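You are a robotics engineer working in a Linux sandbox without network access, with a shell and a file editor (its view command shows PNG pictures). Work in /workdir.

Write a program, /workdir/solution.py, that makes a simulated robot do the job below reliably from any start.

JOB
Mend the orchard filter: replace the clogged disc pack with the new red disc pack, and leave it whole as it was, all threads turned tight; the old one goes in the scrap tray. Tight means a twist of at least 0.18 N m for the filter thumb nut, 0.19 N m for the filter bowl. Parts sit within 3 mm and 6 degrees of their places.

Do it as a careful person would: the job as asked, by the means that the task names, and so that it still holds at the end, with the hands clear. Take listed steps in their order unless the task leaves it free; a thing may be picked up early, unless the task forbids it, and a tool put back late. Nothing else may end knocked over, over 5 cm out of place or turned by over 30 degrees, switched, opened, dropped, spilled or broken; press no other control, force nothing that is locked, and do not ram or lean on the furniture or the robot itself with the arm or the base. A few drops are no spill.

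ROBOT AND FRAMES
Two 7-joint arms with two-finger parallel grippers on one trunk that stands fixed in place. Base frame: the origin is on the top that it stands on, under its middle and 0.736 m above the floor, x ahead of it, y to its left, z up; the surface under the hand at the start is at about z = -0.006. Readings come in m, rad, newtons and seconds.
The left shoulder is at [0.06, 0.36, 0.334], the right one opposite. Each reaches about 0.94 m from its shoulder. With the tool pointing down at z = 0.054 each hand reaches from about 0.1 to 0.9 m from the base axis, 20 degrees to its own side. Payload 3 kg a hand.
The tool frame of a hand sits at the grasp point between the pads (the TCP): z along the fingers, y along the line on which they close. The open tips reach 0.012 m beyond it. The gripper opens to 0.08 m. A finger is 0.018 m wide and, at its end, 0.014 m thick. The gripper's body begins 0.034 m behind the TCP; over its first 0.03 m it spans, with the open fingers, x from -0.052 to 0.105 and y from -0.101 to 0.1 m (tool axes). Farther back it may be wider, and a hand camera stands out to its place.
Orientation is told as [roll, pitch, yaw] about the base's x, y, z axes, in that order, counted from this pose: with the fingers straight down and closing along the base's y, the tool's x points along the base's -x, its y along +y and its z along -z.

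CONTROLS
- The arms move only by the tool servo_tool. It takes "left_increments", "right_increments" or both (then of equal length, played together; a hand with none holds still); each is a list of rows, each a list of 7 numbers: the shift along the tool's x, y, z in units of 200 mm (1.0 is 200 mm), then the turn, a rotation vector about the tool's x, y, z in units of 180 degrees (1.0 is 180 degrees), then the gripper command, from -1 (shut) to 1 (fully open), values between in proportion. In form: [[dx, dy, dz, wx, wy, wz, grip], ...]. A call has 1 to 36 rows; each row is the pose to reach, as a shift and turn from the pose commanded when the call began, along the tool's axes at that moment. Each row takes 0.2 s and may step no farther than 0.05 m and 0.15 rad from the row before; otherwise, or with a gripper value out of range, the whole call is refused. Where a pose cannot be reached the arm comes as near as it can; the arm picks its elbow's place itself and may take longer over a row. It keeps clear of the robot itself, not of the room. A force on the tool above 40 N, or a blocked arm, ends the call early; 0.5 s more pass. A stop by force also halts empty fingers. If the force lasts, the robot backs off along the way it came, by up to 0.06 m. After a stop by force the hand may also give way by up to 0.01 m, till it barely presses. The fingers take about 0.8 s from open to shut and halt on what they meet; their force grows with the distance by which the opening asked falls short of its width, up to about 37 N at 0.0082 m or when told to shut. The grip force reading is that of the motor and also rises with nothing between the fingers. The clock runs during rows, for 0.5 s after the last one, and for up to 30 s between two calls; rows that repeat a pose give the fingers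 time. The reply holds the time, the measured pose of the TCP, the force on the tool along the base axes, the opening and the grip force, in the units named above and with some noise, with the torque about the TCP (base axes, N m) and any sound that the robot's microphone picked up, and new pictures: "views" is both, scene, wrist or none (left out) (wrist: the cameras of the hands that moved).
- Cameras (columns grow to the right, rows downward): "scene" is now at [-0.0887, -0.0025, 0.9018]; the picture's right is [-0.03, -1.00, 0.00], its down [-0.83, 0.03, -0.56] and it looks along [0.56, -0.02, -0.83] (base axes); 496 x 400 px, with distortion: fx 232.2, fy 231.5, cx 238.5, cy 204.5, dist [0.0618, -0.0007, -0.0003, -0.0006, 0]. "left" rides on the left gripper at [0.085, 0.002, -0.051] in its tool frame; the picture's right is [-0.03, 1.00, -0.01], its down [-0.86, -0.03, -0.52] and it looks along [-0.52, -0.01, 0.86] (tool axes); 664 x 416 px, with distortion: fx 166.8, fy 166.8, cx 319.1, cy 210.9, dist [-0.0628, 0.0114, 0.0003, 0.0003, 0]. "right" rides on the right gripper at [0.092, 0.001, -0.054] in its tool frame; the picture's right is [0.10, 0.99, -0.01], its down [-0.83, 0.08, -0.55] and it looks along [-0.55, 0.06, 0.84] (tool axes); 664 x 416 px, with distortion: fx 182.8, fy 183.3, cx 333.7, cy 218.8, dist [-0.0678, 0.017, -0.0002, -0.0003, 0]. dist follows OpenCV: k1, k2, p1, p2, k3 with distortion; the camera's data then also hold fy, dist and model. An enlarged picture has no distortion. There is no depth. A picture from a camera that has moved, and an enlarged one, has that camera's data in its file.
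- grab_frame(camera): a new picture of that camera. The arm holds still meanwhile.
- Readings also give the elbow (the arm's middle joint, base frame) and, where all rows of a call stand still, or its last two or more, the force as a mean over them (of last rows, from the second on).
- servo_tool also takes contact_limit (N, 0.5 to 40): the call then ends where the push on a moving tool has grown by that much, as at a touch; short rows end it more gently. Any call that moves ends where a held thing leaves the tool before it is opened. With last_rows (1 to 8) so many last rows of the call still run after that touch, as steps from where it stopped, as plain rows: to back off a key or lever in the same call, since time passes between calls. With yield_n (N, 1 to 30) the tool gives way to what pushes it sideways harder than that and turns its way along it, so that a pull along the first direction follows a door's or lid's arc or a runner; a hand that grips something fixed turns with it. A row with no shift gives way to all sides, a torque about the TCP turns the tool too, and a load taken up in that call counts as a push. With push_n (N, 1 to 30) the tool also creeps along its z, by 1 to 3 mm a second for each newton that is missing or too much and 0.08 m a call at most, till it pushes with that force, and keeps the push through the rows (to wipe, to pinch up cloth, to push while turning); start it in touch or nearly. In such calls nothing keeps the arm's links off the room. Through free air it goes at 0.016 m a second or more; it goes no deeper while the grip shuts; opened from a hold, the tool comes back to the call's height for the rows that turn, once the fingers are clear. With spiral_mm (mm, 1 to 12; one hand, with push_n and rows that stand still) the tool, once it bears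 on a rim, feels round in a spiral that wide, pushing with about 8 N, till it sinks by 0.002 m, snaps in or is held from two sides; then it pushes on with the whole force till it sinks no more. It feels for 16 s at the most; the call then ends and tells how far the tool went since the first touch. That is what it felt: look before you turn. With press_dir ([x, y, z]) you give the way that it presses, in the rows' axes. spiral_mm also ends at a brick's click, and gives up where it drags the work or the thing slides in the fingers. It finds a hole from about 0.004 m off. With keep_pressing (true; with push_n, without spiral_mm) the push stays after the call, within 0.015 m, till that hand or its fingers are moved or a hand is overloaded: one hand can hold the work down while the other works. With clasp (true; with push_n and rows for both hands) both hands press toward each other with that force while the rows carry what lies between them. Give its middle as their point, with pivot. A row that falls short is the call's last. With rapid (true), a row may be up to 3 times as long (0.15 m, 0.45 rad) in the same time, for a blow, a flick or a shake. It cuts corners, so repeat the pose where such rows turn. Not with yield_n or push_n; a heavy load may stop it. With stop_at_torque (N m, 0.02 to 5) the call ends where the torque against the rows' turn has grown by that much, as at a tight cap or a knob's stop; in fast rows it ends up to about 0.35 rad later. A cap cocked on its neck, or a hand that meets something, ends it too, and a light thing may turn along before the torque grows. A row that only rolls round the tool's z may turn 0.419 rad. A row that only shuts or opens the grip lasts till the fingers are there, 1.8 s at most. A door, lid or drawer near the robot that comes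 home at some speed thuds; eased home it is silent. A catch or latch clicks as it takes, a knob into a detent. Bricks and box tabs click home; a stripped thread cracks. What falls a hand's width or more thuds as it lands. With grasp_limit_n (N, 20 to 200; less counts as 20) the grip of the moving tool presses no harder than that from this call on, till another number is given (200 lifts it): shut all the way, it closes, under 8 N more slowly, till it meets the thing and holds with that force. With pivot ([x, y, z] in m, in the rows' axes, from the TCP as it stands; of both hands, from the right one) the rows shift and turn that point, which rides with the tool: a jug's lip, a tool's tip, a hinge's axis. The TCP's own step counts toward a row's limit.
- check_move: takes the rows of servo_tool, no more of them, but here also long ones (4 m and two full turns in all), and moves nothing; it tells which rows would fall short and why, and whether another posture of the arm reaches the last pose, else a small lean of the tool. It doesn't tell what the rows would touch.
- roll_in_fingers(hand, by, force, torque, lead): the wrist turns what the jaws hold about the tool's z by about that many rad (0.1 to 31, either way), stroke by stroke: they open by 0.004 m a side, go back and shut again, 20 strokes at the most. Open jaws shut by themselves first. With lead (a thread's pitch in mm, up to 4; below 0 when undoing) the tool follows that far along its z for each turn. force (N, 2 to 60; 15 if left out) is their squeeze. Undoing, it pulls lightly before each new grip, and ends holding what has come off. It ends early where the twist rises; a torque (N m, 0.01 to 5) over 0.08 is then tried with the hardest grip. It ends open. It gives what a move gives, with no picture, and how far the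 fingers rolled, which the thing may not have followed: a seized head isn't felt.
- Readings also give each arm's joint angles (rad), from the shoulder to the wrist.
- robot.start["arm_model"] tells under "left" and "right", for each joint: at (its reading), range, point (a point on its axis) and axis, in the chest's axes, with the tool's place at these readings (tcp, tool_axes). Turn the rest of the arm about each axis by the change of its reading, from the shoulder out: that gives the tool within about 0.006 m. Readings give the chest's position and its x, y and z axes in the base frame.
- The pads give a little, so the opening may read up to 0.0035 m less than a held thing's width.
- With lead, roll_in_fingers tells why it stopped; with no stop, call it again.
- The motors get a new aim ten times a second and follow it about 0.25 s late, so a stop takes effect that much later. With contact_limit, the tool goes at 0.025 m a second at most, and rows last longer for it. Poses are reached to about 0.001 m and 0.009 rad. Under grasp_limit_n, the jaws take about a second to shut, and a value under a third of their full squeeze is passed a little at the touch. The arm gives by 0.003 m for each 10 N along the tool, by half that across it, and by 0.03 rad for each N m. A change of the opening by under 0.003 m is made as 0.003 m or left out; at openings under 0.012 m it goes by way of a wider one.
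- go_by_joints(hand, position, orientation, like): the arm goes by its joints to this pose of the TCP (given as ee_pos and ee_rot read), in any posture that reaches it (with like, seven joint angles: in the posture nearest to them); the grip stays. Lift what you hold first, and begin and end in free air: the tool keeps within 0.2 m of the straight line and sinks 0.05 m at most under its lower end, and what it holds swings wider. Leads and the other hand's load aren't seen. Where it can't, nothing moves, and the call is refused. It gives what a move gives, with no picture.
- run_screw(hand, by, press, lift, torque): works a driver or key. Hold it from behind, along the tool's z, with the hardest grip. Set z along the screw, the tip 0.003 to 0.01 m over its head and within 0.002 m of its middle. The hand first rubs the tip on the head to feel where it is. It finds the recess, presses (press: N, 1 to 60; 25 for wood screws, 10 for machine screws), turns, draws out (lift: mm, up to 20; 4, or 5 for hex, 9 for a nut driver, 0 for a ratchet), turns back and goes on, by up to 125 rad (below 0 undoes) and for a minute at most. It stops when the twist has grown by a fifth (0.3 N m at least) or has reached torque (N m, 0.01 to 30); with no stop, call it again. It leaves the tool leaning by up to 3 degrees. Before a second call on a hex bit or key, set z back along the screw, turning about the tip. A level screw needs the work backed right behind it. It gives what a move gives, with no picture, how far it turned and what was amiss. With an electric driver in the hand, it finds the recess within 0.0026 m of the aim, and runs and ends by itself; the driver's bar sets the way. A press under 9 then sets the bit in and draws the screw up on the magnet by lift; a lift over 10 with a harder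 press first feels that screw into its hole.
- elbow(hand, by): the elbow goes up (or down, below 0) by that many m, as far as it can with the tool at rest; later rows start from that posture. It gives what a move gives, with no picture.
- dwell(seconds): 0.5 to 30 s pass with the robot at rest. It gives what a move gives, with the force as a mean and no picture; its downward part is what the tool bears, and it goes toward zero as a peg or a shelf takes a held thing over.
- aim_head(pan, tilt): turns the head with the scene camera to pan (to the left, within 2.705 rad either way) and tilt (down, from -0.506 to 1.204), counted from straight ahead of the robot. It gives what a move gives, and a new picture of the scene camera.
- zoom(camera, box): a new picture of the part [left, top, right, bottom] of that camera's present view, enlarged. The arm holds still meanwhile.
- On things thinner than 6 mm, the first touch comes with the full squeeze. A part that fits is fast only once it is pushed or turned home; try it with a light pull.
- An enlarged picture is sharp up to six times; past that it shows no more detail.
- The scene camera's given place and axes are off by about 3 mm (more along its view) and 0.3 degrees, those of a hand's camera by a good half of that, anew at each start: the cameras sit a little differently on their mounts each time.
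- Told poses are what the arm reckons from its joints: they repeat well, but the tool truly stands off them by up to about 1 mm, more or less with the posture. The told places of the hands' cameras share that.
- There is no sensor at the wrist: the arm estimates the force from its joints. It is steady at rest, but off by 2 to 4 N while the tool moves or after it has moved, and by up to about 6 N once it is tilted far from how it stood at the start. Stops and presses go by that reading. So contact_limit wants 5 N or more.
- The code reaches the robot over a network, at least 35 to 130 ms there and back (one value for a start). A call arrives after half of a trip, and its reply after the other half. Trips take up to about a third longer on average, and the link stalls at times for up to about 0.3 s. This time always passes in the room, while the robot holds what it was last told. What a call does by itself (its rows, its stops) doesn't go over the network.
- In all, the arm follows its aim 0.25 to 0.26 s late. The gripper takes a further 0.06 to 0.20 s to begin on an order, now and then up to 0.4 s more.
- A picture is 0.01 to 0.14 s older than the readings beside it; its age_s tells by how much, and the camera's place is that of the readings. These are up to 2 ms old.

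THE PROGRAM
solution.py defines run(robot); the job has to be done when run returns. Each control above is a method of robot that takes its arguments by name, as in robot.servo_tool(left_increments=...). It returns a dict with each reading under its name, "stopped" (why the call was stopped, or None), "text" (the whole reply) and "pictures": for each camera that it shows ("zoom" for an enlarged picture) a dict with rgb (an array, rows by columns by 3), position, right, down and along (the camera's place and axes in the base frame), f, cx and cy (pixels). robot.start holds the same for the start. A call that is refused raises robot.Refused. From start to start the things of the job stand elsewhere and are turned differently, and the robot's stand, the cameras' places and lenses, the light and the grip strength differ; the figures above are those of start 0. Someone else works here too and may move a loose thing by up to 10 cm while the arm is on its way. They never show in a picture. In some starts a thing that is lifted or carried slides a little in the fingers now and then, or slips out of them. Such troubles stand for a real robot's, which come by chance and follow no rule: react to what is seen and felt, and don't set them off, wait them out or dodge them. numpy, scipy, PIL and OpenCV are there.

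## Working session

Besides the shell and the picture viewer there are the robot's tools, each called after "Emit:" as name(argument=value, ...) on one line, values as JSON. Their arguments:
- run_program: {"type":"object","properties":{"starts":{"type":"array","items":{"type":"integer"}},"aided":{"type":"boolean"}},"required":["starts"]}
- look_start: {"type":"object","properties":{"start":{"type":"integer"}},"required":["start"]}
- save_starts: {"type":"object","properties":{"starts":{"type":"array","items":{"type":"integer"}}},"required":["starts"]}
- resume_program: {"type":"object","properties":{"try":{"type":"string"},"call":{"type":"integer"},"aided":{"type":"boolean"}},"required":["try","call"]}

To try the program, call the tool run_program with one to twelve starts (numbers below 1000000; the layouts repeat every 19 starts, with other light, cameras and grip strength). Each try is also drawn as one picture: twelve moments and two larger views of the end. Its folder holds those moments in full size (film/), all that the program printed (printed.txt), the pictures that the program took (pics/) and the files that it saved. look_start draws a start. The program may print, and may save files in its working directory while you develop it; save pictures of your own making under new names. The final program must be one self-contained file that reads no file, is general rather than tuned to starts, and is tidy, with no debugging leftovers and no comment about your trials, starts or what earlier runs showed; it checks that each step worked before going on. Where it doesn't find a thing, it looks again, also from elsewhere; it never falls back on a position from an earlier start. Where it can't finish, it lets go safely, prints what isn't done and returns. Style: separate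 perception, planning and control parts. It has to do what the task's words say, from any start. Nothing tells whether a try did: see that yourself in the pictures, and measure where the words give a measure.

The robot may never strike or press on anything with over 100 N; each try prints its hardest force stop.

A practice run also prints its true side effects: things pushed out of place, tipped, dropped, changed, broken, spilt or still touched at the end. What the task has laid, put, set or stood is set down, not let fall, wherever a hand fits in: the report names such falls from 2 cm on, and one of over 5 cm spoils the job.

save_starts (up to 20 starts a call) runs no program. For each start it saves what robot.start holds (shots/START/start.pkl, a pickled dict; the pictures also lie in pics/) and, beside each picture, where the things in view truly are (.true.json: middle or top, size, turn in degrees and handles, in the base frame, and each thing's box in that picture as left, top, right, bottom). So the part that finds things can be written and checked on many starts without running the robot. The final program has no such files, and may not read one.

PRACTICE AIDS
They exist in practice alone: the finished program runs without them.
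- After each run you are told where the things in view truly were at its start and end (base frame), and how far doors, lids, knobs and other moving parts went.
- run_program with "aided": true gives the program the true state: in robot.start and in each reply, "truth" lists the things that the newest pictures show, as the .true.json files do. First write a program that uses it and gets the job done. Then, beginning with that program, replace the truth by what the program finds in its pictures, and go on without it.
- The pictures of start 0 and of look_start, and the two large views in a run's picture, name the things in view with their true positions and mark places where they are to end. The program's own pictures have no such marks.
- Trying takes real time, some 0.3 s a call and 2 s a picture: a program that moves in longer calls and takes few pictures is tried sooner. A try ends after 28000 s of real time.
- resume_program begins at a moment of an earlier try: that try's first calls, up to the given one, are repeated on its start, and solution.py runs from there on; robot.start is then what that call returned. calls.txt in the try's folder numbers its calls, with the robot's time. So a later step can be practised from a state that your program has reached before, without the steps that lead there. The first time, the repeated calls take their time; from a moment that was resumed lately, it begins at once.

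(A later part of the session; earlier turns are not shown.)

```bash
cd /workdir && cat src/10_head.py src/20_things.py src/30_picture.py src/35_find.py
```

```text
"""Mends the orchard filter: swaps the clogged disc pack for the red one and screws it shut again.

After some geometry and the makes of the things come perception, planning and control.
Lengths are in metres and angles in radians; places are in the base frame unless said otherwise.
"""
import copy
import itertools
import math
from contextlib import suppress
from dataclasses import dataclass
from functools import partial

import cv2
import numpy as np
from scipy import ndimage
from scipy.spatial.transform import Rotation

# ==================================================================================================
# Geometry
# ==================================================================================================

X, Y, UP = np.eye(3)
LEVEL = X + Y
DEGREE = math.pi / 180


def unit(vector):
    return vector / np.maximum(np.linalg.norm(vector, axis=-1, keepdims=True), 1e-12)


def turn(rotation_vector):
    return Rotation.from_rotvec(rotation_vector).as_matrix()


def heading(angle):
    return np.array([math.cos(angle), math.sin(angle), 0.0])


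def bearing(vector):
    return math.atan2(vector[1], vector[0])


def apart(a, b):
    """The level distance between places."""
    return np.linalg.norm((a - b)[..., :2], axis=-1)


def lattice(reach, step):
    """Shifts on a grid that fills the box of the given half sizes."""
    counts = np.round(np.asarray(reach) / step).astype(int)
    return np.array(list(itertools.product(*(range(-n, n + 1) for n in counts)))) * step


def around(centre, radius):
    return centre + radius * unit(lattice((1, 1, 1), 1))


def polygon(radius, sides):
    return radius * np.array([heading(2 * math.pi * k / sides) for k in range(sides)])


def rectangle(length, width):
    return np.array([[1, 1, 0], [-1, 1, 0], [-1, -1, 0], [1, -1, 0]]) * [length / 2, width / 2, 0]


def rounded(length, width, radius):
    centres = rectangle(length - 2 * radius, width - 2 * radius)
    return np.array([centre + radius * heading((2 * k + step) * math.pi / 4)
                     for k, centre in enumerate(centres) for step in range(3)])


def block(outline, low, high):
    """The lower and upper corners of an upright block."""
    return np.array([outline + low * UP, outline + high * UP])


def box_skin(xs, ys, zs, spacing):
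    """Points all over the faces of a box, given by its extent along each axis."""
    ticks = [np.linspace(a, b, math.ceil((b - a) / spacing) + 1) for a, b in (xs, ys, zs)]
    return np.array([point for point in itertools.product(*ticks)
                     if any(value in ends for value, ends in zip(point, (xs, ys, zs)))])


class Pose:
    """A rigid placement: position p and rotation R."""

    def __init__(self, p=(0.0, 0.0, 0.0), R=np.eye(3)):
        self.p = np.array(p, float)
        self.R = np.array(R, float)

    def __matmul__(self, other):
        if isinstance(other, Pose):
            return Pose(self.p + self.R @ other.p, self.R @ other.R)
        return np.asarray(other) @ self.R.T + self.p

    def inverse(self):
        return Pose(-self.R.T @ self.p, self.R.T)

    def shifted(self, shift):
        return Pose(self.p + shift, self.R)

    def at_height(self, z):
        return Pose([self.p[0], self.p[1], z], self.R)

    def step_to(self, other):
        """The shift and the rotation vector, in this pose's axes, that lead to the other."""
        step = self.inverse() @ other
        return step.p, Rotation.from_matrix(step.R).as_rotvec()

    def steps_along(self, path):
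        """The steps to each pose of a path, with turns that count on past half a circle."""
        steps = []
        for shift, rotation in map(self.step_to, path):
            if steps and np.linalg.norm(rotation - steps[-1][1]) > math.pi:
                rotation -= 2 * math.pi * unit(rotation)
            steps.append((shift, rotation))
        return steps

    def is_near(self, other, distance, angle=math.inf):
        return bool(np.all(np.linalg.norm(self.step_to(other), axis=1) < (distance, angle)))

    @property
    def axis(self):
        return self.R[:, 2]

    @property
    def lean(self):
        """The angle between the z axis and the vertical, whichever end is up."""
        return math.acos(min(1.0, abs(self.R[2, 2])))


class Edges:
    """Samples along a solid's edges: point, direction, and the normals of the faces that meet.

    With a window (height, inner and outer radius) they show only through that zone about z.
    """

    def __init__(self, lines, spacing, window=None):
        samples = []
        for start, end, first, second in lines:
            count = max(1, round(np.linalg.norm(end - start) / spacing))
            shares = (np.arange(count) + 0.5) / count
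            samples += [(start + (end - start) * share, unit(end - start), first, second)
                        for share in shares]
        self.samples = np.array(samples)
        self.points = self.samples[:, 0]
        self.window = window

    def seen_from(self, eye):
        """The samples at which one face is turned to the eye and the other away."""
        sight = eye - self.points
        first, second = (np.sum(sight * self.samples[:, k], axis=1) > 0 for k in (2, 3))
        shown = first != second
        if self.window:
            height, inner, outer = self.window
            radii = apart(self.points + sight * (height - self.points[:, 2:]) / sight[:, 2:], 0)
            shown &= (inner <= radii) & (radii <= outer)
        return self.samples[shown]


def solid(layers, spacing=0.002, window=None):
    """The edges of the solid that spans a rising series of level, counterclockwise polygons."""
    layers = np.asarray(layers)
    ahead = np.roll(layers, -1, axis=1)
    walls = unit(np.cross((ahead - layers)[:-1], np.diff(layers, axis=0)))
    lid = np.broadcast_to(UP, walls[:1].shape)
    faces = np.concatenate([-lid, walls, lid])
    rims = (layers, ahead, faces[:-1], faces[1:])
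    ribs = (layers[:-1], layers[1:], walls, np.roll(walls, 1, axis=1))
    return Edges([line for group in (rims, ribs)
                  for line in zip(*(array.reshape(-1, 3) for array in group))], spacing, window)


def rim(corners, face, spacing=0.002, window=None):
    """A closed line on a face, which shows whenever that face is turned to the eye."""
    return Edges([(a, b, face, 0 * UP) for a, b in zip(corners, np.roll(corners, -1, axis=0))],
                 spacing, window)


# ==================================================================================================
# The things
#
# A shape is a list of Edges, by which a thing is found; a bulk is a list of blocks, which the hand
# keeps clear of; a colour gives the ranges of the three measures of Picture.colours.
# ==================================================================================================

ANY = (-9, 9)


@dataclass(frozen=True, eq=False)
class Thing:
    name: str
    shape: list
    bulk: list
    colour: tuple


@dataclass(frozen=True, eq=False)
class Part(Thing):
    """A part of the filter. Its origin is the middle of the body that the fingers take."""
    width: float            # of that body
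    sides: int              # of that body
    foot: float             # from the origin down to where it stands
    top: float              # from the origin up to its upper face
    core: np.ndarray        # points that show its colour from whichever side
    waist: float            # its width in a makeshift hold, which serves only to move it
    grip: float             # from the origin up to the TCP that holds it properly
    pitch: float = 0.0      # of its thread
    thread: float = 0.0     # the length of its thread
    twist: float = 0.0      # N m, at which it is tight


def corners_of(thing, pose):
    return pose @ np.vstack([corners.reshape(-1, 3) for corners in thing.bulk])


def spot_under(part, pose):
    """The place under the part's origin that is level with its lowest point."""
    return pose.at_height(corners_of(part, pose)[:, 2].min()).p


def resting(part, spot, R=np.eye(3)):
    """The pose of a part that is turned so and rests on that spot."""
    return Pose(spot - spot_under(part, Pose(R=R)), R)


def ring(name, colour, width, height, bore, sides, **handling):
    half, outer, inner = height / 2, polygon(width / 2, sides), polygon(bore / 2, sides)
    body = block(outer, -half, half)
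    shape = [solid(body), rim(outer + half * UP, UP, 0.004), rim(inner + half * UP, UP),
             rim(inner - half * UP, UP, window=(half, 0, 0.45 * bore))]
    core = polygon(0.33 * width, 8)
    return Part(name, shape, [body], colour, width, sides, half, half, core, height, **handling)


def disc_pack(name, colour):
    return ring(name + " disc pack", colour, 0.042, 0.022, 0.013, 32, grip=0.008)


BLACK = ((-0.3, 0.2), (-0.2, 0.35), (-9, 0.0))
WHITE = ((-0.12, 0.15), (-0.18, 0.1), (0.1, 9))
RED = disc_pack("red", ((0.6, 9), ANY, ANY))
YELLOW = disc_pack("yellow", ((-0.1, 0.4), (-9, -0.65), (-0.4, 9)))
BLUE = disc_pack("blue", ((-9, -0.1), (0.3, 9), ANY))
CLOGGED = disc_pack("clogged", ((0.05, 0.4), (-0.45, -0.1), (-9, 0.0)))
COLLAR = ring("collar", WHITE, 0.042, 0.010, 0.013, 32, grip=0.009)
NUT = ring("thumb nut", BLACK, 0.030, 0.016, 0.0085, 10, grip=0.007,
           pitch=0.0015, thread=0.008, twist=0.18)

KNOB = solid([polygon(radius, 12) + z * UP for radius, z in
              ((0.0156, -0.009), (0.016, -0.0086), (0.016, 0.0086), (0.0156, 0.009))])
SKIRT = solid(block(polygon(0.0293, 24), -0.130, -0.112), 0.004, window=(0, 0.019, math.inf))
BOWL = Part("bowl", [KNOB, SKIRT],
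            [block(polygon(0.030, 12), -0.130, -0.009), block(polygon(0.016, 12), -0.009, 0.009)],
            BLACK, width=0.032, sides=12, foot=0.130, top=0.009, waist=0.0565, grip=0.006,
            core=np.vstack([polygon(0.011, 8), polygon(0.027, 4) - 0.121 * UP]),
            pitch=0.003, thread=0.009, twist=0.19)

# Heights over the foot of the filter head.
BOWL_SEAT, STACK_SEAT, SPINDLE_TIP = 0.056, 0.068, 0.1565

PLATE = block(rectangle(0.2, 0.13), 0, 0.012)
HEAD = Thing("filter", [solid(PLATE, 0.008)],
             [PLATE, block(rectangle(0.2, 0.04), 0, BOWL_SEAT),
              block(polygon(0.036, 12), 0, 0.066)],
             ((-0.4, 0.0), (0.0, 0.4), (-9, -0.3)))
SPINDLE = Thing("spindle", [solid(block(polygon(0.006, 16), STACK_SEAT, 0.138), 0.003),
                            solid(block(polygon(0.004, 16), 0.146, SPINDLE_TIP - 0.001), 0.003),
                            rim(polygon(0.0032, 16) + SPINDLE_TIP * UP, UP)],
                [block(polygon(0.02, 8), 0, SPINDLE_TIP)], (ANY, ANY, ANY))
TRAY_FLOOR, TRAY_RIM = 0.004, 0.03
TRAY_BODY = np.array([rounded(0.135, 0.105, 0.007), rounded(0.14, 0.11, 0.009) + TRAY_RIM * UP])
TRAY_WALLS = [np.roll(block(rectangle(0.137, 0.107), 0, TRAY_RIM), k, axis=1)[:, :2]
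              for k in range(4)]
TRAY = Thing("scrap tray", [solid(TRAY_BODY, 0.01), rim(TRAY_BODY[1], UP, 0.02)],
             [block(rectangle(0.14, 0.11), 0, TRAY_FLOOR), *TRAY_WALLS],
             ((-0.1, 0.1), (-0.12, 0.08), (-0.35, 9)))
BOARD_BODY = block(rectangle(0.14, 0.12), 0, 0.008)
BOARD = Thing("spares board", [solid(BOARD_BODY, 0.008)],
              [BOARD_BODY, block(polygon(0.008, 8), 0, 0.018)],
              ((0.15, 0.6), (-0.6, -0.12), (-9, -0.1)))

# The clearest edges of the open finger pads, in the tool's frame.
PADS = [Edges([(np.multiply(a, [1, side, 1]), np.multiply(b, [1, side, 1]), X, 0 * X)
               for side in (-1, 1)
               for a, b in (((0.009, 0.04925, -0.004), (0.009, 0.04925, 0.008)),
                            ((0.009, 0.040, 0.00956), (0.009, 0.048, 0.00956)),
                            ((-0.009, 0.0407, -0.0052), (-0.009, 0.0467, -0.0052)),
                            ((-0.009, 0.0401, -0.005), (-0.009, 0.0401, -0.001)))], 0.001)]


# ==================================================================================================
# Perception
# ==================================================================================================


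class Camera:
    """A camera's place and lens."""

    def __init__(self, data):
        axes = np.column_stack([data["right"], data["down"], data["along"]])
        self.pose = Pose(data["position"], Rotation.from_matrix(axes).as_matrix())
        self.focal = np.array([data["f"], data.get("fy", data["f"])])
        self.centre = np.array([data["cx"], data["cy"]])
        self.radial = data["dist"][:2] if "dist" in data else (0.0, 0.0)
        self.size = np.array(data["rgb"].shape[1::-1])

    def project(self, points):
        local = (np.asarray(points) - self.pose.p) @ self.pose.R
        flat = local[..., :2] / np.maximum(local[..., 2:], 1e-3)
        if any(self.radial):
            r2 = np.sum(flat ** 2, axis=-1, keepdims=True)
            flat = flat * (1 + r2 * (self.radial[0] + r2 * self.radial[1]))
        return self.centre + self.focal * flat

    def contains(self, pixels):
        return np.all((pixels >= 1) & (pixels <= self.size - 2), axis=-1)

    def pixels_per_metre(self, point):
        return self.focal[0] / max((point - self.pose.p) @ self.pose.axis, 0.02)

    def box_round(self, points):
        """The box to enlarge so that the points fill the picture, at most six times."""
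        pixels = self.project(points).reshape(-1, 2)
        low, high = pixels.min(axis=0), pixels.max(axis=0)
        half = self.size / 2 * np.clip(np.max((high - low) / self.size), 1 / 6, 1)
        middle = np.clip((low + high) / 2, half, self.size - half)
        return [int(round(v)) for v in (*(middle - half), *(middle + half))]


def sample(image, pixels):
    """The image's values at a two-dimensional array of pixel places."""
    return cv2.remap(image, pixels.astype(np.float32), None, cv2.INTER_LINEAR,
                     borderMode=cv2.BORDER_REPLICATE)


class Picture(Camera):
    """An enlarged picture, with the means to find edges and colours in it."""

    def __init__(self, data):
        super().__init__(data)
        self.rgb = data["rgb"].astype(np.float32)
        self.smooth = cv2.GaussianBlur(self.rgb, (0, 0), 1.0)
        self._directions = {}

    def balance(self):
        """Takes the colour cast out, given that the lightest things in the picture are white."""
        light = self.smooth.min(axis=2) * (self.smooth.max(axis=2) < 252)
        white = np.median(self.smooth[light >= np.percentile(light, 90)], axis=0)
        self.smooth *= white.mean() / white

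    def greenness(self, table):
        """A copy that shows only how green things are, next to the pixels that show the table."""
        green = np.log(self.smooth + 5) @ np.float32([-1, 2, -1])
        share = np.clip(1.15 + (green - np.median(green[table])) / 0.15, 0, 1)
        picture = copy.copy(self)
        picture.rgb = picture.smooth = np.dstack([100 + 150 * share] * 3)
        picture._directions = {}
        return picture

    def colours(self, points):
        """At each point the logarithms of red and of blue over green, and of the brightness."""
< truncated lines 363-377 >
...nt(tone, axis=(0, 1))
            xx, yy, xy = (np.sum(a * b, axis=2) for a, b in ((gx, gx), (gy, gy), (gx, gy)))
            total = xx + yy + (0.05 / math.hypot(sigma, 1)) ** 2
            self._directions[sigma] = np.dstack([(xx - yy) / total, 2 * xy / total])
        return self._directions[sigma]

    def outline(self, shape, pose):
        """The shape's outline: its points in the base frame and their normals in the picture."""
        eye = pose.inverse() @ self.pose.p
        samples = np.concatenate([edges.seen_from(eye) for edges in shape])
        points, ahead = pose @ samples[:, 0], pose @ (samples[:, 0] + 1e-4 * samples[:, 1])
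        along = unit(self.project(ahead) - self.project(points))
        return points, np.column_stack([-along[:, 1], along[:, 0]])

    def agreement(self, shape, pose, shifts, step):
        """For each shift of the pose, how well the outline follows edges, from -1 to 1."""
        points, normals = self.outline(shape, pose)
        blur = max(1.0, 0.4 * step * self.pixels_per_metre(pose.p + shifts.mean(axis=0)))
        nx, ny = normals.T
        doubled = np.column_stack([nx ** 2 - ny ** 2, 2 * nx * ny])
        pixels = self.project(points + shifts[:, None])
        match = np.sum(sample(self.directions(round(blur)), pixels) * doubled, axis=2)
        return np.mean(match * self.contains(pixels), axis=1)

    def nearest_edges(self, pixels, normals, reach):
        """Along each normal: the distance to the clearest edge nearby, and its weight (0 to 1)."""
        steps, spacing = np.linspace(-reach - 1, reach + 1, 2 * round(2 * reach) + 5, retstep=True)
        line = pixels[:, None] + steps[:, None] * normals[:, None]
        aside = np.column_stack([normals[:, 1], -normals[:, 0]])[:, None]
        profile = np.mean([sample(self.smooth, line + k * aside) for k in (-2, 0, 2)], axis=0)
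        slope = np.linalg.norm(np.gradient(profile, spacing, axis=1), axis=2)
        level = ndimage.maximum_filter1d(profile.mean(axis=2), 13, axis=1) + 25
        peak = slope >= ndimage.maximum_filter1d(slope, 3, axis=1)
        clarity = peak * slope / (slope + 0.05 * level)
        best = 1 + np.argmax((clarity * np.exp(-0.5 * (steps / reach) ** 2))[:, 1:-1], axis=1)
        rows = np.arange(len(pixels))
        before, at, after = (slope[rows, best + k] for k in (-1, 0, 1))
        fine = np.clip(0.5 * (before - after) / np.minimum(before - 2 * at + after, -1e-6), -1, 1)
        weight = np.clip((clarity[rows, best] - 0.15) / 0.35, 0, 1) * self.contains(pixels)
        return steps[best] + fine * spacing, weight


@dataclass
class Fit:
    pose: Pose
    support: float      # the share of the outline that lies on edges


def refine(picture, shape, pose, slack, reach):
    """Pulls the shape's outline onto the edges within reach of it.

    slack tells how far the pose may plausibly be off: three shifts and three turns in its own axes.
    """
    start, support = pose, 0.0
    stiffness = np.diag(1 / np.maximum(slack, 1e-6) ** 2)
    for shrink in (1, 1, 0.7, 0.7, 0.5, 0.35, 0.25, 0.2, 0.15, 0.15):
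        points, normals = picture.outline(shape, pose)
        pixels, scale = picture.project(points), picture.pixels_per_metre(pose.p)
        span = max(2.0, max(0.0003, shrink * reach) * scale)
        gap, weight = picture.nearest_edges(pixels, normals, span)
        support = np.mean(weight * np.exp(-0.5 * (gap / max(0.8, 0.00025 * scale)) ** 2))
        motions = [*pose.R.T, *(np.cross(axis, points - pose.p) for axis in pose.R.T)]
        moved = [picture.project(points + 1e-5 * motion) - pixels for motion in motions]
        slopes = np.sum(moved * normals, axis=2).T / 1e-5
        weight = weight / (1 + (2 * gap / span) ** 2) ** 2 / (0.5 * span) ** 2
        pull = slopes.T @ (weight * gap) + stiffness @ np.hstack(pose.step_to(start))
        change = np.linalg.solve(stiffness + slopes.T @ (slopes * weight[:, None]), pull)
        pose = pose @ Pose(change[:3], turn(change[3:]))
    return Fit(pose, float(support))


def search(picture, shape, poses, shifts, step, slack, keep=4):
    """The best fit of the shape among the given poses, each tried at all shifts."""
    ranked = []
    for pose in poses:
        scores = picture.agreement(shape, pose, shifts, step)
        for _ in range(math.ceil(keep / len(poses))):
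            best = np.argmax(scores)
            ranked.append((scores[best], pose.shifted(shifts[best])))
            scores[np.linalg.norm(shifts - shifts[best], axis=1) < 2.5 * step] = -np.inf
    ranked.sort(key=lambda entry: -entry[0])
    fits = [refine(picture, shape, pose, slack, 1.5 * step) for _, pose in ranked[:keep]]
    return max(fits, key=lambda fit: fit.support)


CELL = 0.005
GRID = np.dstack(np.meshgrid(np.arange(0, 0.95, CELL), np.arange(-0.7, 0.5, CELL), 0,
                             indexing="ij"))
IN_FRONT = GRID[..., 0] > 0.14      # of the robot's own body
TABLE_AREA = rectangle(0.83, 1.02) + [0.465, -0.09, 0]
TALLEST = 0.28      # of the things on the table that are no part of the job


def cells_of(points):
    """The rows and the columns of the grid under the points."""
    cells = np.rint((points[..., :2] - GRID[0, 0, :2]) / CELL).astype(int)
    return tuple(np.moveaxis(np.clip(cells, 0, np.array(GRID.shape[:2]) - 1), -1, 0))


def filled(size, corners):
    """A mask of the convex hull of the corners, which are given as column and row."""
    mask, corners = np.zeros(size, np.uint8), np.rint(corners).astype(np.int32).reshape(-1, 2)
    if len(corners):
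        cv2.fillConvexPoly(mask, cv2.convexHull(corners), 1)
    return mask > 0


def depth_in(mask):
    """For each cell of the grid, how far it lies inside the mask."""
    return ndimage.distance_transform_edt(mask) * CELL


def candidates(picture, thing, stances, spots, slack):
    """For each patch of the spots, the pose that fits best and how well it follows edges."""
    patches = np.round(spots / 0.06) * 0.06
    for patch in np.unique(patches, axis=0):
        pose = search(picture, thing.shape, [pose.shifted(patch) for pose in stances],
                      spots[apart(patches, patch) == 0] - patch, CELL, slack, keep=1).pose
        yield pose, picture.agreement(thing.shape, pose, np.zeros((1, 3)), 0)[0]


class Overview:
    """What one picture of the whole table tells."""

    def __init__(self, picture, table):
        self.picture = picture
        self.ground = GRID + table * UP
        self.bare_pixels = self._bare_pixels()
        self.explained = self.bare_pixels.copy()
        self.bare = self._on_grid(self.bare_pixels)
        self.on_table = depth_in(filled(self.bare.shape, np.argwhere(self.bare)[:, ::-1])) > 0.015

    def _bare_pixels(self):
        """The wide, even patches that have the hue which prevails in front of the robot."""
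        tone = np.log(self.picture.smooth + 5)
        hue = tone - tone.mean(axis=2, keepdims=True)
        slope = np.linalg.norm(np.gradient(tone, axis=(0, 1)), axis=(0, 3))
        front = filled(slope.shape, self.picture.project(rectangle(0.3, 0.8) + 0.45 * X))
        calm = (slope < 0.03) & (front if front.mean() > 0.05 else True)
        off = np.linalg.norm(hue - np.median(hue[calm], axis=0), axis=2)
        even = ndimage.binary_opening(((slope < 0.04) & (off < 0.05))
                                      | ((slope < 0.1) & (off < 0.035)))
        labels, count = ndimage.label(even)
        patches = np.arange(1, count + 1)
        good = ((ndimage.sum(even, labels, patches) > 150)
                & (np.array(ndimage.median(off, labels, patches)) < 0.033))
        return ndimage.binary_dilation(np.isin(labels, patches[good]))

    def _shown_in(self, mask, points):
        pixels = self.picture.project(points)
        return (sample(mask.astype(np.float32), pixels) > 0.5) & self.picture.contains(pixels)

    def _on_grid(self, mask, height=0.0):
        return self._shown_in(mask, self.ground + height * UP)

    def _unexplained(self):
        return self.on_table & ~self._on_grid(self.explained)

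    def explain(self, thing, pose):
        """Marks the pixels that a known thing accounts for."""
        for corners in thing.bulk:
            widened = around(pose @ corners.reshape(-1, 1, 3), 0.012)
            self.explained |= filled(self.explained.shape, self.picture.project(widened))

    def find_flat(self, thing, last=None):
        """The pose of a wide, four-cornered thing, or None.

        It is told by its outline, its colour and the bare table all round it, and is believed more
        readily where it was last seen. The tray is outlined by hue alone, as its shadow is as bold.
        """
        length, width, height = thing.bulk[0][1, 0] * [2, 2, 1]
        face = rim(rectangle(0.75 * length, 0.75 * width) + height * UP, UP).points[None]
        border = rim(rectangle(length + 0.06, width + 0.06) + 0.01 * UP, UP).points[None]
        alike = ndimage.uniform_filter(self.picture.likeness(thing, self.ground + height * UP), 19)
        spots = self.ground[(depth_in(self._unexplained()) > 0.32 * width) & (alike > 0.35)]
        stances = [Pose(R=turn(angle * UP)) for angle in np.arange(0, 180, 5) * DEGREE]
        picture = self.picture.greenness(self.bare_pixels) if thing is TRAY else self.picture
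        best, least = None, 0.3
        for pose, edges in candidates(picture, thing, stances, spots, (0.01, 0.01, 0, 0, 0, 0.1)):
            inside, outside = (self._shown_in(self.bare_pixels, pose @ line).mean()
                               for line in (face, border))
            colour = np.median(self.picture.likeness(thing, pose @ face))
            trust = 1.5 if last and apart(pose.p, last.p) < 0.015 else 1.0
            score = trust * edges * colour * max(0, outside - inside)
            if score > least:
                best, least = pose, score
        return best

    def sightings(self, part, count):
        """The poses in which a loose part most likely stands or lies, by outline and colour."""
        scored = []
        for stances in ([resting(part, 0)], leaning(part, 0, [90])):
            height = stances[0].p[2]
            alike = self.picture.likeness(part, self.ground + height * UP)
            alike = ndimage.uniform_filter(alike * ~self._on_grid(self.bare_pixels, height), 5)
            spots = self.ground[(alike > 0.35) & self.on_table & IN_FRONT]
            found = candidates(self.picture, part, stances, spots, [0.005] * 3 + [0.05, 0.05, 0])
            scored += [(edges * colour_match(self.picture, part, pose), pose)
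                       for pose, edges in found]
        poses = []
        for score, pose in sorted(scored, key=lambda entry: -entry[0]):
            if score > 0.4 and all(apart(pose.p, other.p) > 0.03 for other in poses):
                poses.append(pose)
        return poses[:count]

    def clutter(self):
        """For each cell, the greatest height that an unknown thing there can have."""
        explained = ndimage.binary_closing(self.explained, iterations=3) | self.explained
        heights = np.zeros(self.bare.shape)
        for height in np.arange(0, TALLEST, CELL):
            heights[~self._on_grid(explained, height)] = height + CELL
        return heights * (self.on_table & ~self._on_grid(explained))


def spins(part, pose):
    """The pose in as many turns about its axis as the part's flats call for."""
    count = 4 if part.sides < 20 else 1
    return [pose @ Pose(R=turn(2 * math.pi * k / count / part.sides * UP)) for k in range(count)]


def leaning(part, spot, leans):
    """Poses in which the part rests on the spot, leaning all ways round by these degrees."""
    girth = 2 * math.pi * math.hypot(part.foot, part.width / 2)
    return [resting(part, spot, turn(way)) for lean in np.radians(leans)
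            for way in polygon(lean, max(8, round(girth * math.sin(lean) / 0.008)))]


def colour_match(picture, part, pose):
    return picture.likeness(part, pose @ part.core[None]).mean()


def find_upright(picture, part, guess, reach):
    """The pose of a part that stands upright within reach of the guess, or None."""
    step = reach / 6
    shape = [KNOB] if part is BOWL else part.shape[:2]
    fit = search(picture, shape, spins(part, Pose(guess)), lattice([reach] * 3, step), step,
                 (0.01, 0.01, 0.01, 0, 0, 0.3), keep=6)
    return fit.pose if fit.support > 0.5 and colour_match(picture, part, fit.pose) > 0.3 else None


def find_loose(picture, part, spot):
    """The pose of a part that stands, leans or lies near that spot, or None."""
    shifts = lattice((0.021, 0.021, 0.012), 0.003) + 0.006 * UP
    upright = search(picture, part.shape, spins(part, resting(part, spot)), shifts, 0.003,
                     (0.01, 0.01, 0.01, 0, 0, 0.3), keep=6)
    other = search(picture, part.shape, leaning(part, spot, [12, 30, 60, 90]), shifts, 0.003,
                   (0.01, 0.01, 0.01, 0.3, 0.3, 0.3), keep=10)
    fit = other if other.support > upright.support + 0.05 else upright
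    return fit.pose if fit.support > 0.55 and colour_match(picture, part, fit.pose) > 0.5 else None


def find_held(picture, part, tool, hold):
    """The pose of a held part in the tool's frame, or None. It may have slid from its hold."""
    expected = Pose(hold.p * [1, 0, 1], hold.R)
    for reach, step, tilts in ((0.002, 0.001, [0]), (0.014, 0.001, range(-60, 61, 4))):
        poses = [tool @ Pose(expected.p, turn(tilt * DEGREE * Y) @ expected.R) for tilt in tilts]
        fit = search(picture, part.shape, poses, lattice((reach, 0, reach), step) @ tool.R.T, step,
                     (0.005, 0.0005, 0.005, 0.003, 0.1, 0.1), keep=6)
        if fit.support > 0.6:
            break
    return tool.inverse() @ fit.pose if fit.support > 0.45 else None


def find_spindle(picture, guess):
    """The pose of the bare spindle near the guess, or None."""
    fit = search(picture, SPINDLE.shape, [guess], lattice((0.01, 0.01, 0), 0.0005), 0.0005,
                 (0.005, 0.005, 0, 0, 0, 0))
    return fit.pose if fit.support > 0.55 else None


def find_pads(picture, tool):
    """The pose at which the hand camera sees the open pads, in the tool's frame, or None."""
    fit = search(picture, PADS, [tool], lattice([0.005] * 3, 0.001), 0.001,
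                 [0.003] * 3 + [0.004] * 3)
    return tool.inverse() @ fit.pose if fit.support > 0.8 else None


def read_packs(picture, head):
    """The disc packs on the spindle, from the lowest up, by the colours of their near sides."""
    facing = bearing(picture.pose.p - head.p)
    side = np.array([heading(facing + a) for a in np.linspace(-0.6, 0.6, 9)]) * RED.width / 2
    points = head.p + side + (STACK_SEAT + RED.foot * np.array([1, 3, 5]))[:, None, None] * UP
    alike = {pack: picture.likeness(pack, points).mean(axis=1) for pack in (CLOGGED, YELLOW, BLUE)}
    return max(itertools.permutations(alike),
               key=lambda order: sum(alike[pack][level] for level, pack in enumerate(order)))
```

```bash
cd /workdir && sed -n 60,85p src/30_picture.py; cat src/50_plan.py
```

```text
    def greenness(self, table):
        """A copy that shows only how green things are, next to the pixels that show the table."""
        green = np.log(self.smooth + 5) @ np.float32([-1, 2, -1])
        share = np.clip(1.15 + (green - np.median(green[table])) / 0.15, 0, 1)
        picture = copy.copy(self)
        picture.rgb = picture.smooth = np.dstack([100 + 150 * share] * 3)
        picture._directions = {}
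        return picture

    def colours(self, points):
        """At each point the logarithms of red and of blue over green, and of the brightness."""
        red, green, blue = np.moveaxis(sample(self.smooth, self.project(points)), -1, 0) + 5
        usual = np.median(self.smooth.mean(axis=2)) + 5
        return np.log(np.dstack([red / green, blue / green, (red + green + blue) / 3 / usual]))

    def likeness(self, thing, points):
        """For a two-dimensional array of points, how much each has the thing's colour (0 to 1)."""
        colours = self.colours(points)
        excess = (colours - np.clip(colours, *np.transpose(thing.colour))) / (0.1, 0.1, 0.2)
        return self.contains(self.project(points)) / (1 + np.sum(excess ** 2, axis=-1))

    def directions(self, sigma):
        """Per pixel the doubled angle of the edge there, as a vector that fades for weak edges."""
        if sigma not in self._directions:
            tone = cv2.GaussianBlur(np.log(self.rgb + 25), (0, 0), sigma)
# ==================================================================================================
# Planning
#
# The fingers always close along a level line, so a yaw and a tilt tell how the tool is turned.
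# The hand camera sits behind the fingers, as seen along the yaw. A positive tilt raises it and
# swings the palm ahead.
# ==================================================================================================

FINGERS_DOWN = np.diag([-1.0, 1.0, -1.0])
SHOULDER = np.array([0.06, -0.36, 0.334])
SIDE_TILT = 42 * DEGREE         # lets the spindle pass between the palm and the camera
LYING_TILT = 70 * DEGREE        # stands a part up that was taken as it lay on its side
VIEW_TILT = 30 * DEGREE         # makes the hand camera look straight down
WRIST_RANGE = (-3.45, 1.9)      # of the last joint, short of its stops
FIRST_TURN = 1.5                # that a part is turned into its thread before it is let go
WIDE_OPEN = 0.08
PLAY = 0.016                    # by which the fingers open wider than a part
CLEARANCE = 0.03                # from everything while the hand travels
MARGINS = (0.005, 0.015, 0.03, 0.045)
YAWS = np.arange(0, 360, 15) * DEGREE
TILTS = np.arange(2, 90, 4) * DEGREE
LOOKOUTS = np.array([(0.55, -0.3, 0), (0.6, -0.05, 0), (0.45, 0.15, 0), (0.35, -0.05, 0),
                     (0.33, -0.3, 0)])

HAND = np.vstack([box_skin(*extent, 0.025) for extent in (
    ((-0.022, 0.022), (-0.102, 0.102), (-0.10, -0.033)),
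    ((-0.055, -0.02), (-0.04, 0.04), (-0.08, -0.042)),
    ((0.02, 0.118), (-0.025, 0.025), (-0.095, -0.046)),
    ((-0.048, 0.048), (-0.048, 0.048), (-0.27, -0.11)))])

# Balls round the forearm: how far up from the wrist and how far out along the wrist's axis.
FOREARM = ((0, 0.06), (0, -0.06), (0.1, 0.05), (0.1, -0.05), (0.2, 0), (0.3, 0), (0.39, 0))


def tool_pose(place, yaw, tilt):
    return Pose(place, turn(yaw * UP) @ turn(tilt * Y) @ FINGERS_DOWN)


def yaw_of(tool):
    """The tool's yaw, counted so that the wrist can turn from any yaw straight to any other."""
    middle = bearing(tool.p - SHOULDER) - np.mean(WRIST_RANGE)
    return middle + math.remainder(bearing(tool.R[:, 1]) - math.pi / 2 - middle, 2 * math.pi)


def tilt_of(tool):
    return math.atan2(tool.R[2, 0], -tool.R[2, 2])


def tilt_in(hold):
    """The tool's tilt at which a part that is held so stands upright."""
    return math.atan2(hold.axis[0], -hold.axis[2])


def is_makeshift(hold):
    """Tells whether a part is held by its faces, or far from its origin."""
    return abs(hold.axis[1]) > 0.7 or np.linalg.norm(hold.p) > 0.04


def span(part, hold):
    """How far apart the fingers are on a part that is held so."""
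    return part.waist if is_makeshift(hold) else part.width


def glide(start, end, step=0.04):
    """Poses that lead from start to end, close enough together to be the rows of a move."""
    first, last = (np.array([*tool.p, yaw_of(tool), tilt_of(tool)]) for tool in (start, end))
    change = last - first
    length, angle = np.linalg.norm(change[:3]), np.linalg.norm(change[3:])
    count = math.ceil(max(length / step, angle / 0.125, 1))
    return [tool_pose(v[:3], *v[3:]) for v in np.linspace(first, last, count + 1)[1:]]


def sweep(start, end):
    """Poses that lead straight from start to end while turning the shorter way round."""
    shift, rotation = start.step_to(end)
    shares = np.linspace(0, 1, 41)[1:]
    return [start @ Pose(share * shift, turn(share * rotation)) for share in shares]


def helix(start, axis, angle, pitch):
    """Poses that screw the tool down by the angle, about the vertical through a place."""
    return [Pose(axis - a * pitch / (2 * math.pi) * UP, turn(-a * UP)) @ start.shifted(-axis)
            for a in np.linspace(0, angle, math.ceil(angle / 0.125) + 1)[1:]]


def distinct(tools):
    """The tool poses, without those that are much like an earlier one."""
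    given = []
    for tool in tools:
        if not any(tool.is_near(other, 0.02, 0.2) for other in given):
            given.append(tool)
            yield tool


def cheapest(costs, count=None):
    """The indices of the lowest finite costs, in rising order."""
    return [k for k in np.argsort(costs)[:count] if np.isfinite(costs[k])]


def fingers(opening):
    """Points over both fingers, in the tool's frame."""
    finger = np.vstack([box_skin((-0.009, 0.009), (0, 0.014), (-0.008, 0.012), 0.02),
                        box_skin((-0.011, 0.011), (0.008, 0.027), (-0.033, -0.015), 0.025)])
    return np.vstack([(finger + opening / 2 * Y) * [1, side, 1] for side in (-1, 1)])


def forearm_skin(wrist, elbow, hinge):
    """Points over the wrist and forearm, for arrays of wrist and elbow places and wrist axes."""
    along = unit(elbow - wrist)
    centres = np.stack([wrist + up * along + out * hinge for up, out in FOREARM], axis=1)
    return around(centres[:, :, None], 0.065).reshape(len(wrist), -1, 3)


def arm_at(tools):
    """For each tool pose roughly: points over wrist and forearm, and the strain (1 at a limit)."""
    p, R = np.array([tool.p for tool in tools]), np.array([tool.R for tool in tools])
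    along = R[:, :, 2]
    flange = p - 0.207 * along
    elbow = SHOULDER + 0.35 * (flange - SHOULDER) * [1, 1, 0] + 0.25 * UP
    hinge = unit(np.cross(along, elbow - flange))
    inward = np.cross(hinge, along)
    wrist = flange + 0.088 * inward
    roll = np.arctan2(np.sum(R[:, :, 0] * hinge, axis=1), np.sum(R[:, :, 0] * inward, axis=1))
    roll = (roll - np.mean(WRIST_RANGE) + math.pi) % (2 * math.pi) - math.pi
    bend = np.arctan2(*(np.sum((elbow - wrist) * way, axis=1) for way in (inward, -along)))
    strains = [np.abs(roll) / 2.5, np.abs(np.linalg.norm(wrist - SHOULDER, axis=1) - 0.48) / 0.21,
               np.abs(bend - 1.3) / 1.1]
    return forearm_skin(wrist, elbow, hinge), np.max(strains, axis=0)


class Linkage:
    """The joints of an arm, by which its postures along a path are foreseen."""

    def __init__(self, model, chest):
        self.at, self.axes = np.array(model["at"]), np.array(model["axis"])
        self.points = np.add(model["point"], chest)
        self.tool = Pose(np.add(model["tcp"], chest), np.transpose(model["tool_axes"]))

    def posture(self, angles):
        """At these angles: a point on each joint, the axis of each joint, and the tool's pose."""
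        link, points, axes = Pose(), [], []
        for point, axis, angle in zip(self.points, self.axes, angles - self.at):
            link = link @ Pose(point, turn(angle * axis)) @ Pose(-point)
            points.append(link @ point)
            axes.append(link.R @ axis)
        return np.array(points), np.array(axes), link @ self.tool

    def follow(self, angles, path):
        """The angles at each pose of the path, if the joints always turn as little as they can."""
        for goal in path:
            for _ in range(3):
                points, axes, tool = self.posture(angles)
                rates = np.hstack([np.cross(axes, tool.p - points), axes])
                error = np.hstack([tool.R @ step for step in tool.step_to(goal)])
                angles = angles + rates @ np.linalg.solve(rates.T @ rates + 1e-4 * np.eye(6), error)
            yield angles

    def skins(self, series):
        """For each set of angles, points over the wrist and forearm."""
        points, axes, _ = map(np.array, zip(*map(self.posture, series)))
        return forearm_skin(points[:, 5], points[:, 3], axes[:, 5])


class Bench:
    """Where everything stands, and what room that leaves the arm."""

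    def __init__(self):
        self.places = {}        # the pose of each thing that is known and not on the spindle
        self.stack = [CLOGGED, YELLOW, BLUE, COLLAR, NUT, BOWL]
        self.clutter = np.zeros(GRID.shape[:2])
        self.on_table = np.zeros(GRID.shape[:2], bool)

    @property
    def table(self):
        return self.places[HEAD].p[2] if HEAD in self.places else 0.0

    def under(self, pose):
        """The spot of the table under a pose."""
        return pose.at_height(self.table).p

    def seat_height(self, part):
        """How high over the table the part stands in the stack, or would stand on top of it."""
        below = itertools.takewhile(lambda other: other is not part, self.stack)
        stacked = STACK_SEAT + sum(other.foot + other.top for other in below)
        return BOWL_SEAT if part is BOWL else stacked

    def seat(self, part):
        return Pose(self.places[HEAD].p + (self.seat_height(part) + part.foot) * UP)

    def tilt_for(self, part):
        """The tilt that the hand needs to hold the part at its seat."""
        over_tcp = SPINDLE_TIP - (self.seat_height(part) + part.foot + part.grip)
        return SIDE_TILT if over_tcp > 0.028 else 0.0

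    def lift_for(self, part):
        """The lift from its seat that leaves the part well over the spindle and the nut."""
        return max(0.05, SPINDLE_TIP + 0.015 - self.seat_height(part))

    def shift_filter(self, shift):
        self.places[HEAD] = self.places[HEAD].shifted(shift)

    def on_spindle(self, pose):
        return apart(pose.p, self.places[HEAD].p) < 0.025

    def in_tray(self, pose):
        return bool(np.all(np.abs(self.places[TRAY].inverse() @ pose.p) < (0.058, 0.043, TRAY_RIM)))

    def everything(self):
        if HEAD not in self.places:
            return self.places
        seats = {part: self.seat(part) for part in self.stack}
        return {**self.places, SPINDLE: self.places[HEAD], **seats}

    def relief(self, without=(), margin=0.0, headroom=0.0):
        """For each cell, the greatest height within the margin, with headroom over known things."""
        heights = (self.table + self.clutter).astype(np.float32)
        for thing, pose in self.everything().items():
            for corners in [] if thing in without else thing.bulk:
                covered = filled(heights.shape, np.dstack(cells_of(pose @ corners)[::-1]))
                top = (pose @ corners)[..., 2].max() + headroom
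                heights[covered] = np.maximum(heights[covered], top)
        width = 2 * round(margin / CELL) + 1
        return cv2.dilate(heights, cv2.getStructuringElement(cv2.MORPH_ELLIPSE, (width, width)))

    def gaps(self, tools, extra, without, margins):
        """For each margin and tool pose, the least height of the arm over what is under it."""
        body = np.vstack([HAND, extra])
        points = np.concatenate([[tool @ body for tool in tools], arm_at(tools)[0]], axis=1)
        cells = cells_of(points)
        return np.array([np.min(points[..., 2] - self.relief(without, margin)[cells], axis=1)
                         for margin in margins])

    def costs(self, tools, opening, without=()):
        """How cramped and awkward each tool pose is; infinite where the arm has no room for it."""
        room = np.sum(self.gaps(tools, fingers(opening), without, MARGINS) > 0, axis=0)
        strain = arm_at(tools)[1]
        return np.where((room > 0) & (strain < 1.15), 2 * strain ** 3 + 6 * 0.4 ** room, np.inf)

    def ranked(self, tools, opening, without=(), costs=0.0):
        """Those of the tool poses that the arm has room for, the best first."""
        return [tools[k] for k in cheapest(costs + self.costs(tools, opening, without))]

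    def clears(self, linkage, angles, path):
        """Tells whether along the path the wrist stays bent and the forearm clear of everything.

        Where it starts out short of that, it is enough that it gets no worse.
        """
        series = np.array([angles, *linkage.follow(angles, path)])
        points = linkage.skins(series)
        heights = self.relief((), MARGINS[0], headroom=0.015)
        gaps = np.min(points[..., 2] - heights[cells_of(points)], axis=1)
        bends = series[:, 5]
        return gaps.min() > min(0, gaps[0] - 0.005) and bends.min() > min(0.1, bends[0] - 0.2)

    def routes(self, start, end, extra, keep_low):
        """Paths up from start, over everything between and down to end: a roomy and a tight one."""
        across = [start.at_height(end.p[2]), *glide(start.at_height(end.p[2]), end, 0.03)]
        roomy, tight = end.p[2] + CLEARANCE - self.gaps(across, extra, (), (CLEARANCE, MARGINS[0]))
        tight[3:-3] = roomy[3:-3]
        for needs in (roomy, tight):
            needs = ndimage.maximum_filter1d([start.p[2], *needs, end.p[2]], 3)[1:-1]
            rising, falling = np.maximum.accumulate(needs), np.maximum.accumulate(needs[::-1])[::-1]
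            hump = np.minimum(rising, falling)
            heights = hump if keep_low else np.full_like(hump, hump.max())
            stops = [start, *(tool.at_height(z) for tool, z in zip(across, heights)), end]
            yield [tool for a, b in itertools.pairwise(stops) for tool in glide(a, b)]
            keep_low = True

    def _grips(self, part, pose, tilt):
        if pose.lean < 5 * DEGREE:
            tools = [tool_pose(pose.p + part.grip * UP, yaw * DEGREE, tilt)
                     for yaw in range(0, 360, 5)]
        else:
            ends = (1,) if part is BOWL or pose.lean < 60 * DEGREE else (1, -1)
            tools = [tool_pose(pose.p + part.grip * axis, bearing(side * axis),
                               tilt + side * math.acos(axis[2]))
                     for axis in np.outer(ends, pose.axis) for side in (1, -1)]
        return [tool.at_height(max(tool.p[2], self.table + 0.014 + 0.006 * math.sin(tool.lean)))
                for tool in tools]

    def grips(self, part, pose, *tilts):
        """Tool poses for taking the part, such that it stands upright at one of the tilts."""
        tools = [tool for tilt in tilts for tool in self._grips(part, pose, tilt)]
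        without = [part, SPINDLE, *self.stack] if self.on_spindle(pose) else [part]
        return self.ranked(tools, part.width + PLAY, without,
                           2 * np.repeat(tilts, len(tools) // len(tilts)))

    def makeshift_grips(self, part, pose):
        """Tool poses for taking a lying part by its faces, or the lying bowl round its middle."""
        middle = pose @ ((part.top - part.foot) / 2 * UP)
        across, tilts, short = ((0, [0], 0.004) if part is BOWL else
                                (math.pi / 2, TILTS - TILTS[0], part.width / 3))
        tools = [tool_pose(middle, bearing(side * pose.axis) + across, tilt) @ Pose(-short * UP)
                 for side in (1, -1) for tilt in tilts]
        return self.ranked(tools, part.waist + PLAY, [part]) if pose.lean > 80 * DEGREE else []

    def views(self, place, height, extra):
        """Tool poses from which the hand camera looks down on the place."""
        over = place + height * UP
        tools = [tool_pose(over + 0.05 * heading(yaw), yaw, VIEW_TILT) for yaw in YAWS]
        lifts = np.maximum(0, 0.03 - self.gaps(tools, extra, (), [0.03])[0])
        return self.ranked([tool.shifted(lift * UP) for tool, lift in zip(tools, lifts)], WIDE_OPEN,
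                           costs=10 * lifts)

    def fittings(self, part, hold):
        """Tool poses that hold the part at its seat in the filter."""
        foot = self.seat(part).p - part.foot * UP
        tools = [setting(part, hold, yaw, tilt_in(hold)).shifted(foot) for yaw in YAWS]
        if part.pitch:
            least = bearing(foot - SHOULDER) - WRIST_RANGE[1] + 1.5 * FIRST_TURN
            tools = [tool for tool in tools if yaw_of(tool) > least]
        return self.ranked(tools, part.width + PLAY, [SPINDLE, *self.stack])

    def parkings(self, part, hold):
        """Tool poses that stand the part out of the way, with room to take it for its seat."""
        free = depth_in(self.relief() < self.table + 0.001)
        edge = depth_in(self.on_table)
        costs = 3 * apart(GRID, self.places[HEAD].p) + 15 * np.maximum(0, 0.11 - edge)
        for thing, pose in self.places.items():
            if thing is not BOARD:
                berth = 0.22 if BOWL in (part, thing) else 0.1
                costs += 20 * np.maximum(0, berth - apart(GRID, pose.p))
        girth = apart(corners_of(part, Pose()), 0).max()
        roomy = (free > girth + 0.022) & (edge > girth + 0.025)
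        costs = np.where(roomy, costs, np.inf)[::4, ::4].ravel()
        likely = np.argsort(costs)[:240]
        spots = GRID[::4, ::4].reshape(-1, 3)[likely] + self.table * UP
        grips = [tool_pose(spot + (part.foot + part.grip) * UP, yaw, self.tilt_for(part))
                 for spot in spots for yaw in YAWS[::2]]
        taking = self.costs(grips, part.width + PLAY).reshape(len(spots), -1).min(axis=1)
        costs = costs[likely] + taking / 2
        best = cheapest(costs, 120)
        return self._settings(part, hold, spots[best], costs[best]) if best else []

    def layings(self, part, hold):
        """Tool poses that lay the part on its side, with room to take it properly from there."""
        free = depth_in(self.on_table & (self.relief() < self.table + 0.001))
        spots = GRID[::6, ::6][free[::6, ::6] > 0.04] + self.table * UP
        ways, corners = [setting(part, hold, yaw, 0) for yaw in YAWS[::2]], corners_of(part, hold)
        tools = [way.shifted(spot) for way in ways for spot in spots
                 if free[cells_of(way @ corners + spot)].min() > 0.025]
        if not tools:
            return []
        grips = [grip for tool in tools for grip in self._grips(part, tool @ hold, LYING_TILT)]
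        taking = self.costs(grips, part.width + PLAY).reshape(len(tools), -1).min(axis=1)
        return self.ranked(tools, part.waist + PLAY, costs=2 * taking)

    def scrappings(self, part, hold):
        """Tool poses that set the part down in the tray."""
        offsets = lattice((2, 1, 0), 1) * [0.014, 0.012, 0]
        return self._settings(part, hold, self.places[TRAY] @ (offsets + TRAY_FLOOR * UP),
                              40 * apart(offsets, 0))

    def _settings(self, part, hold, spots, costs):
        """Tool poses that set the part on the spots: flat if there is room, else on its rim."""
        tools = []
        for slant in (0,) if part is BOWL else (0, 8, 16, 24, 36, 48):
            tilts = {tilt_in(hold) + sign * slant * DEGREE for sign in (-1, 1)}
            ways = [setting(part, hold, yaw, tilt) for yaw in YAWS[::2] for tilt in tilts]
            tools += self.ranked([way.shifted(spot) for spot in spots for way in ways],
                                 part.width + PLAY, costs=np.repeat(costs, len(ways)))
            if len(tools) > 100:
                break
        return tools


def setting(part, hold, yaw, tilt):
    """The tool pose that puts the held part over the origin, with its lowest point at height 0."""
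    tool = tool_pose(np.zeros(3), yaw, tilt)
    foot = tool @ hold @ (-part.foot * UP)
    return tool.shifted(-np.array([*foot[:2], corners_of(part, tool @ hold)[:, 2].min()]))
```

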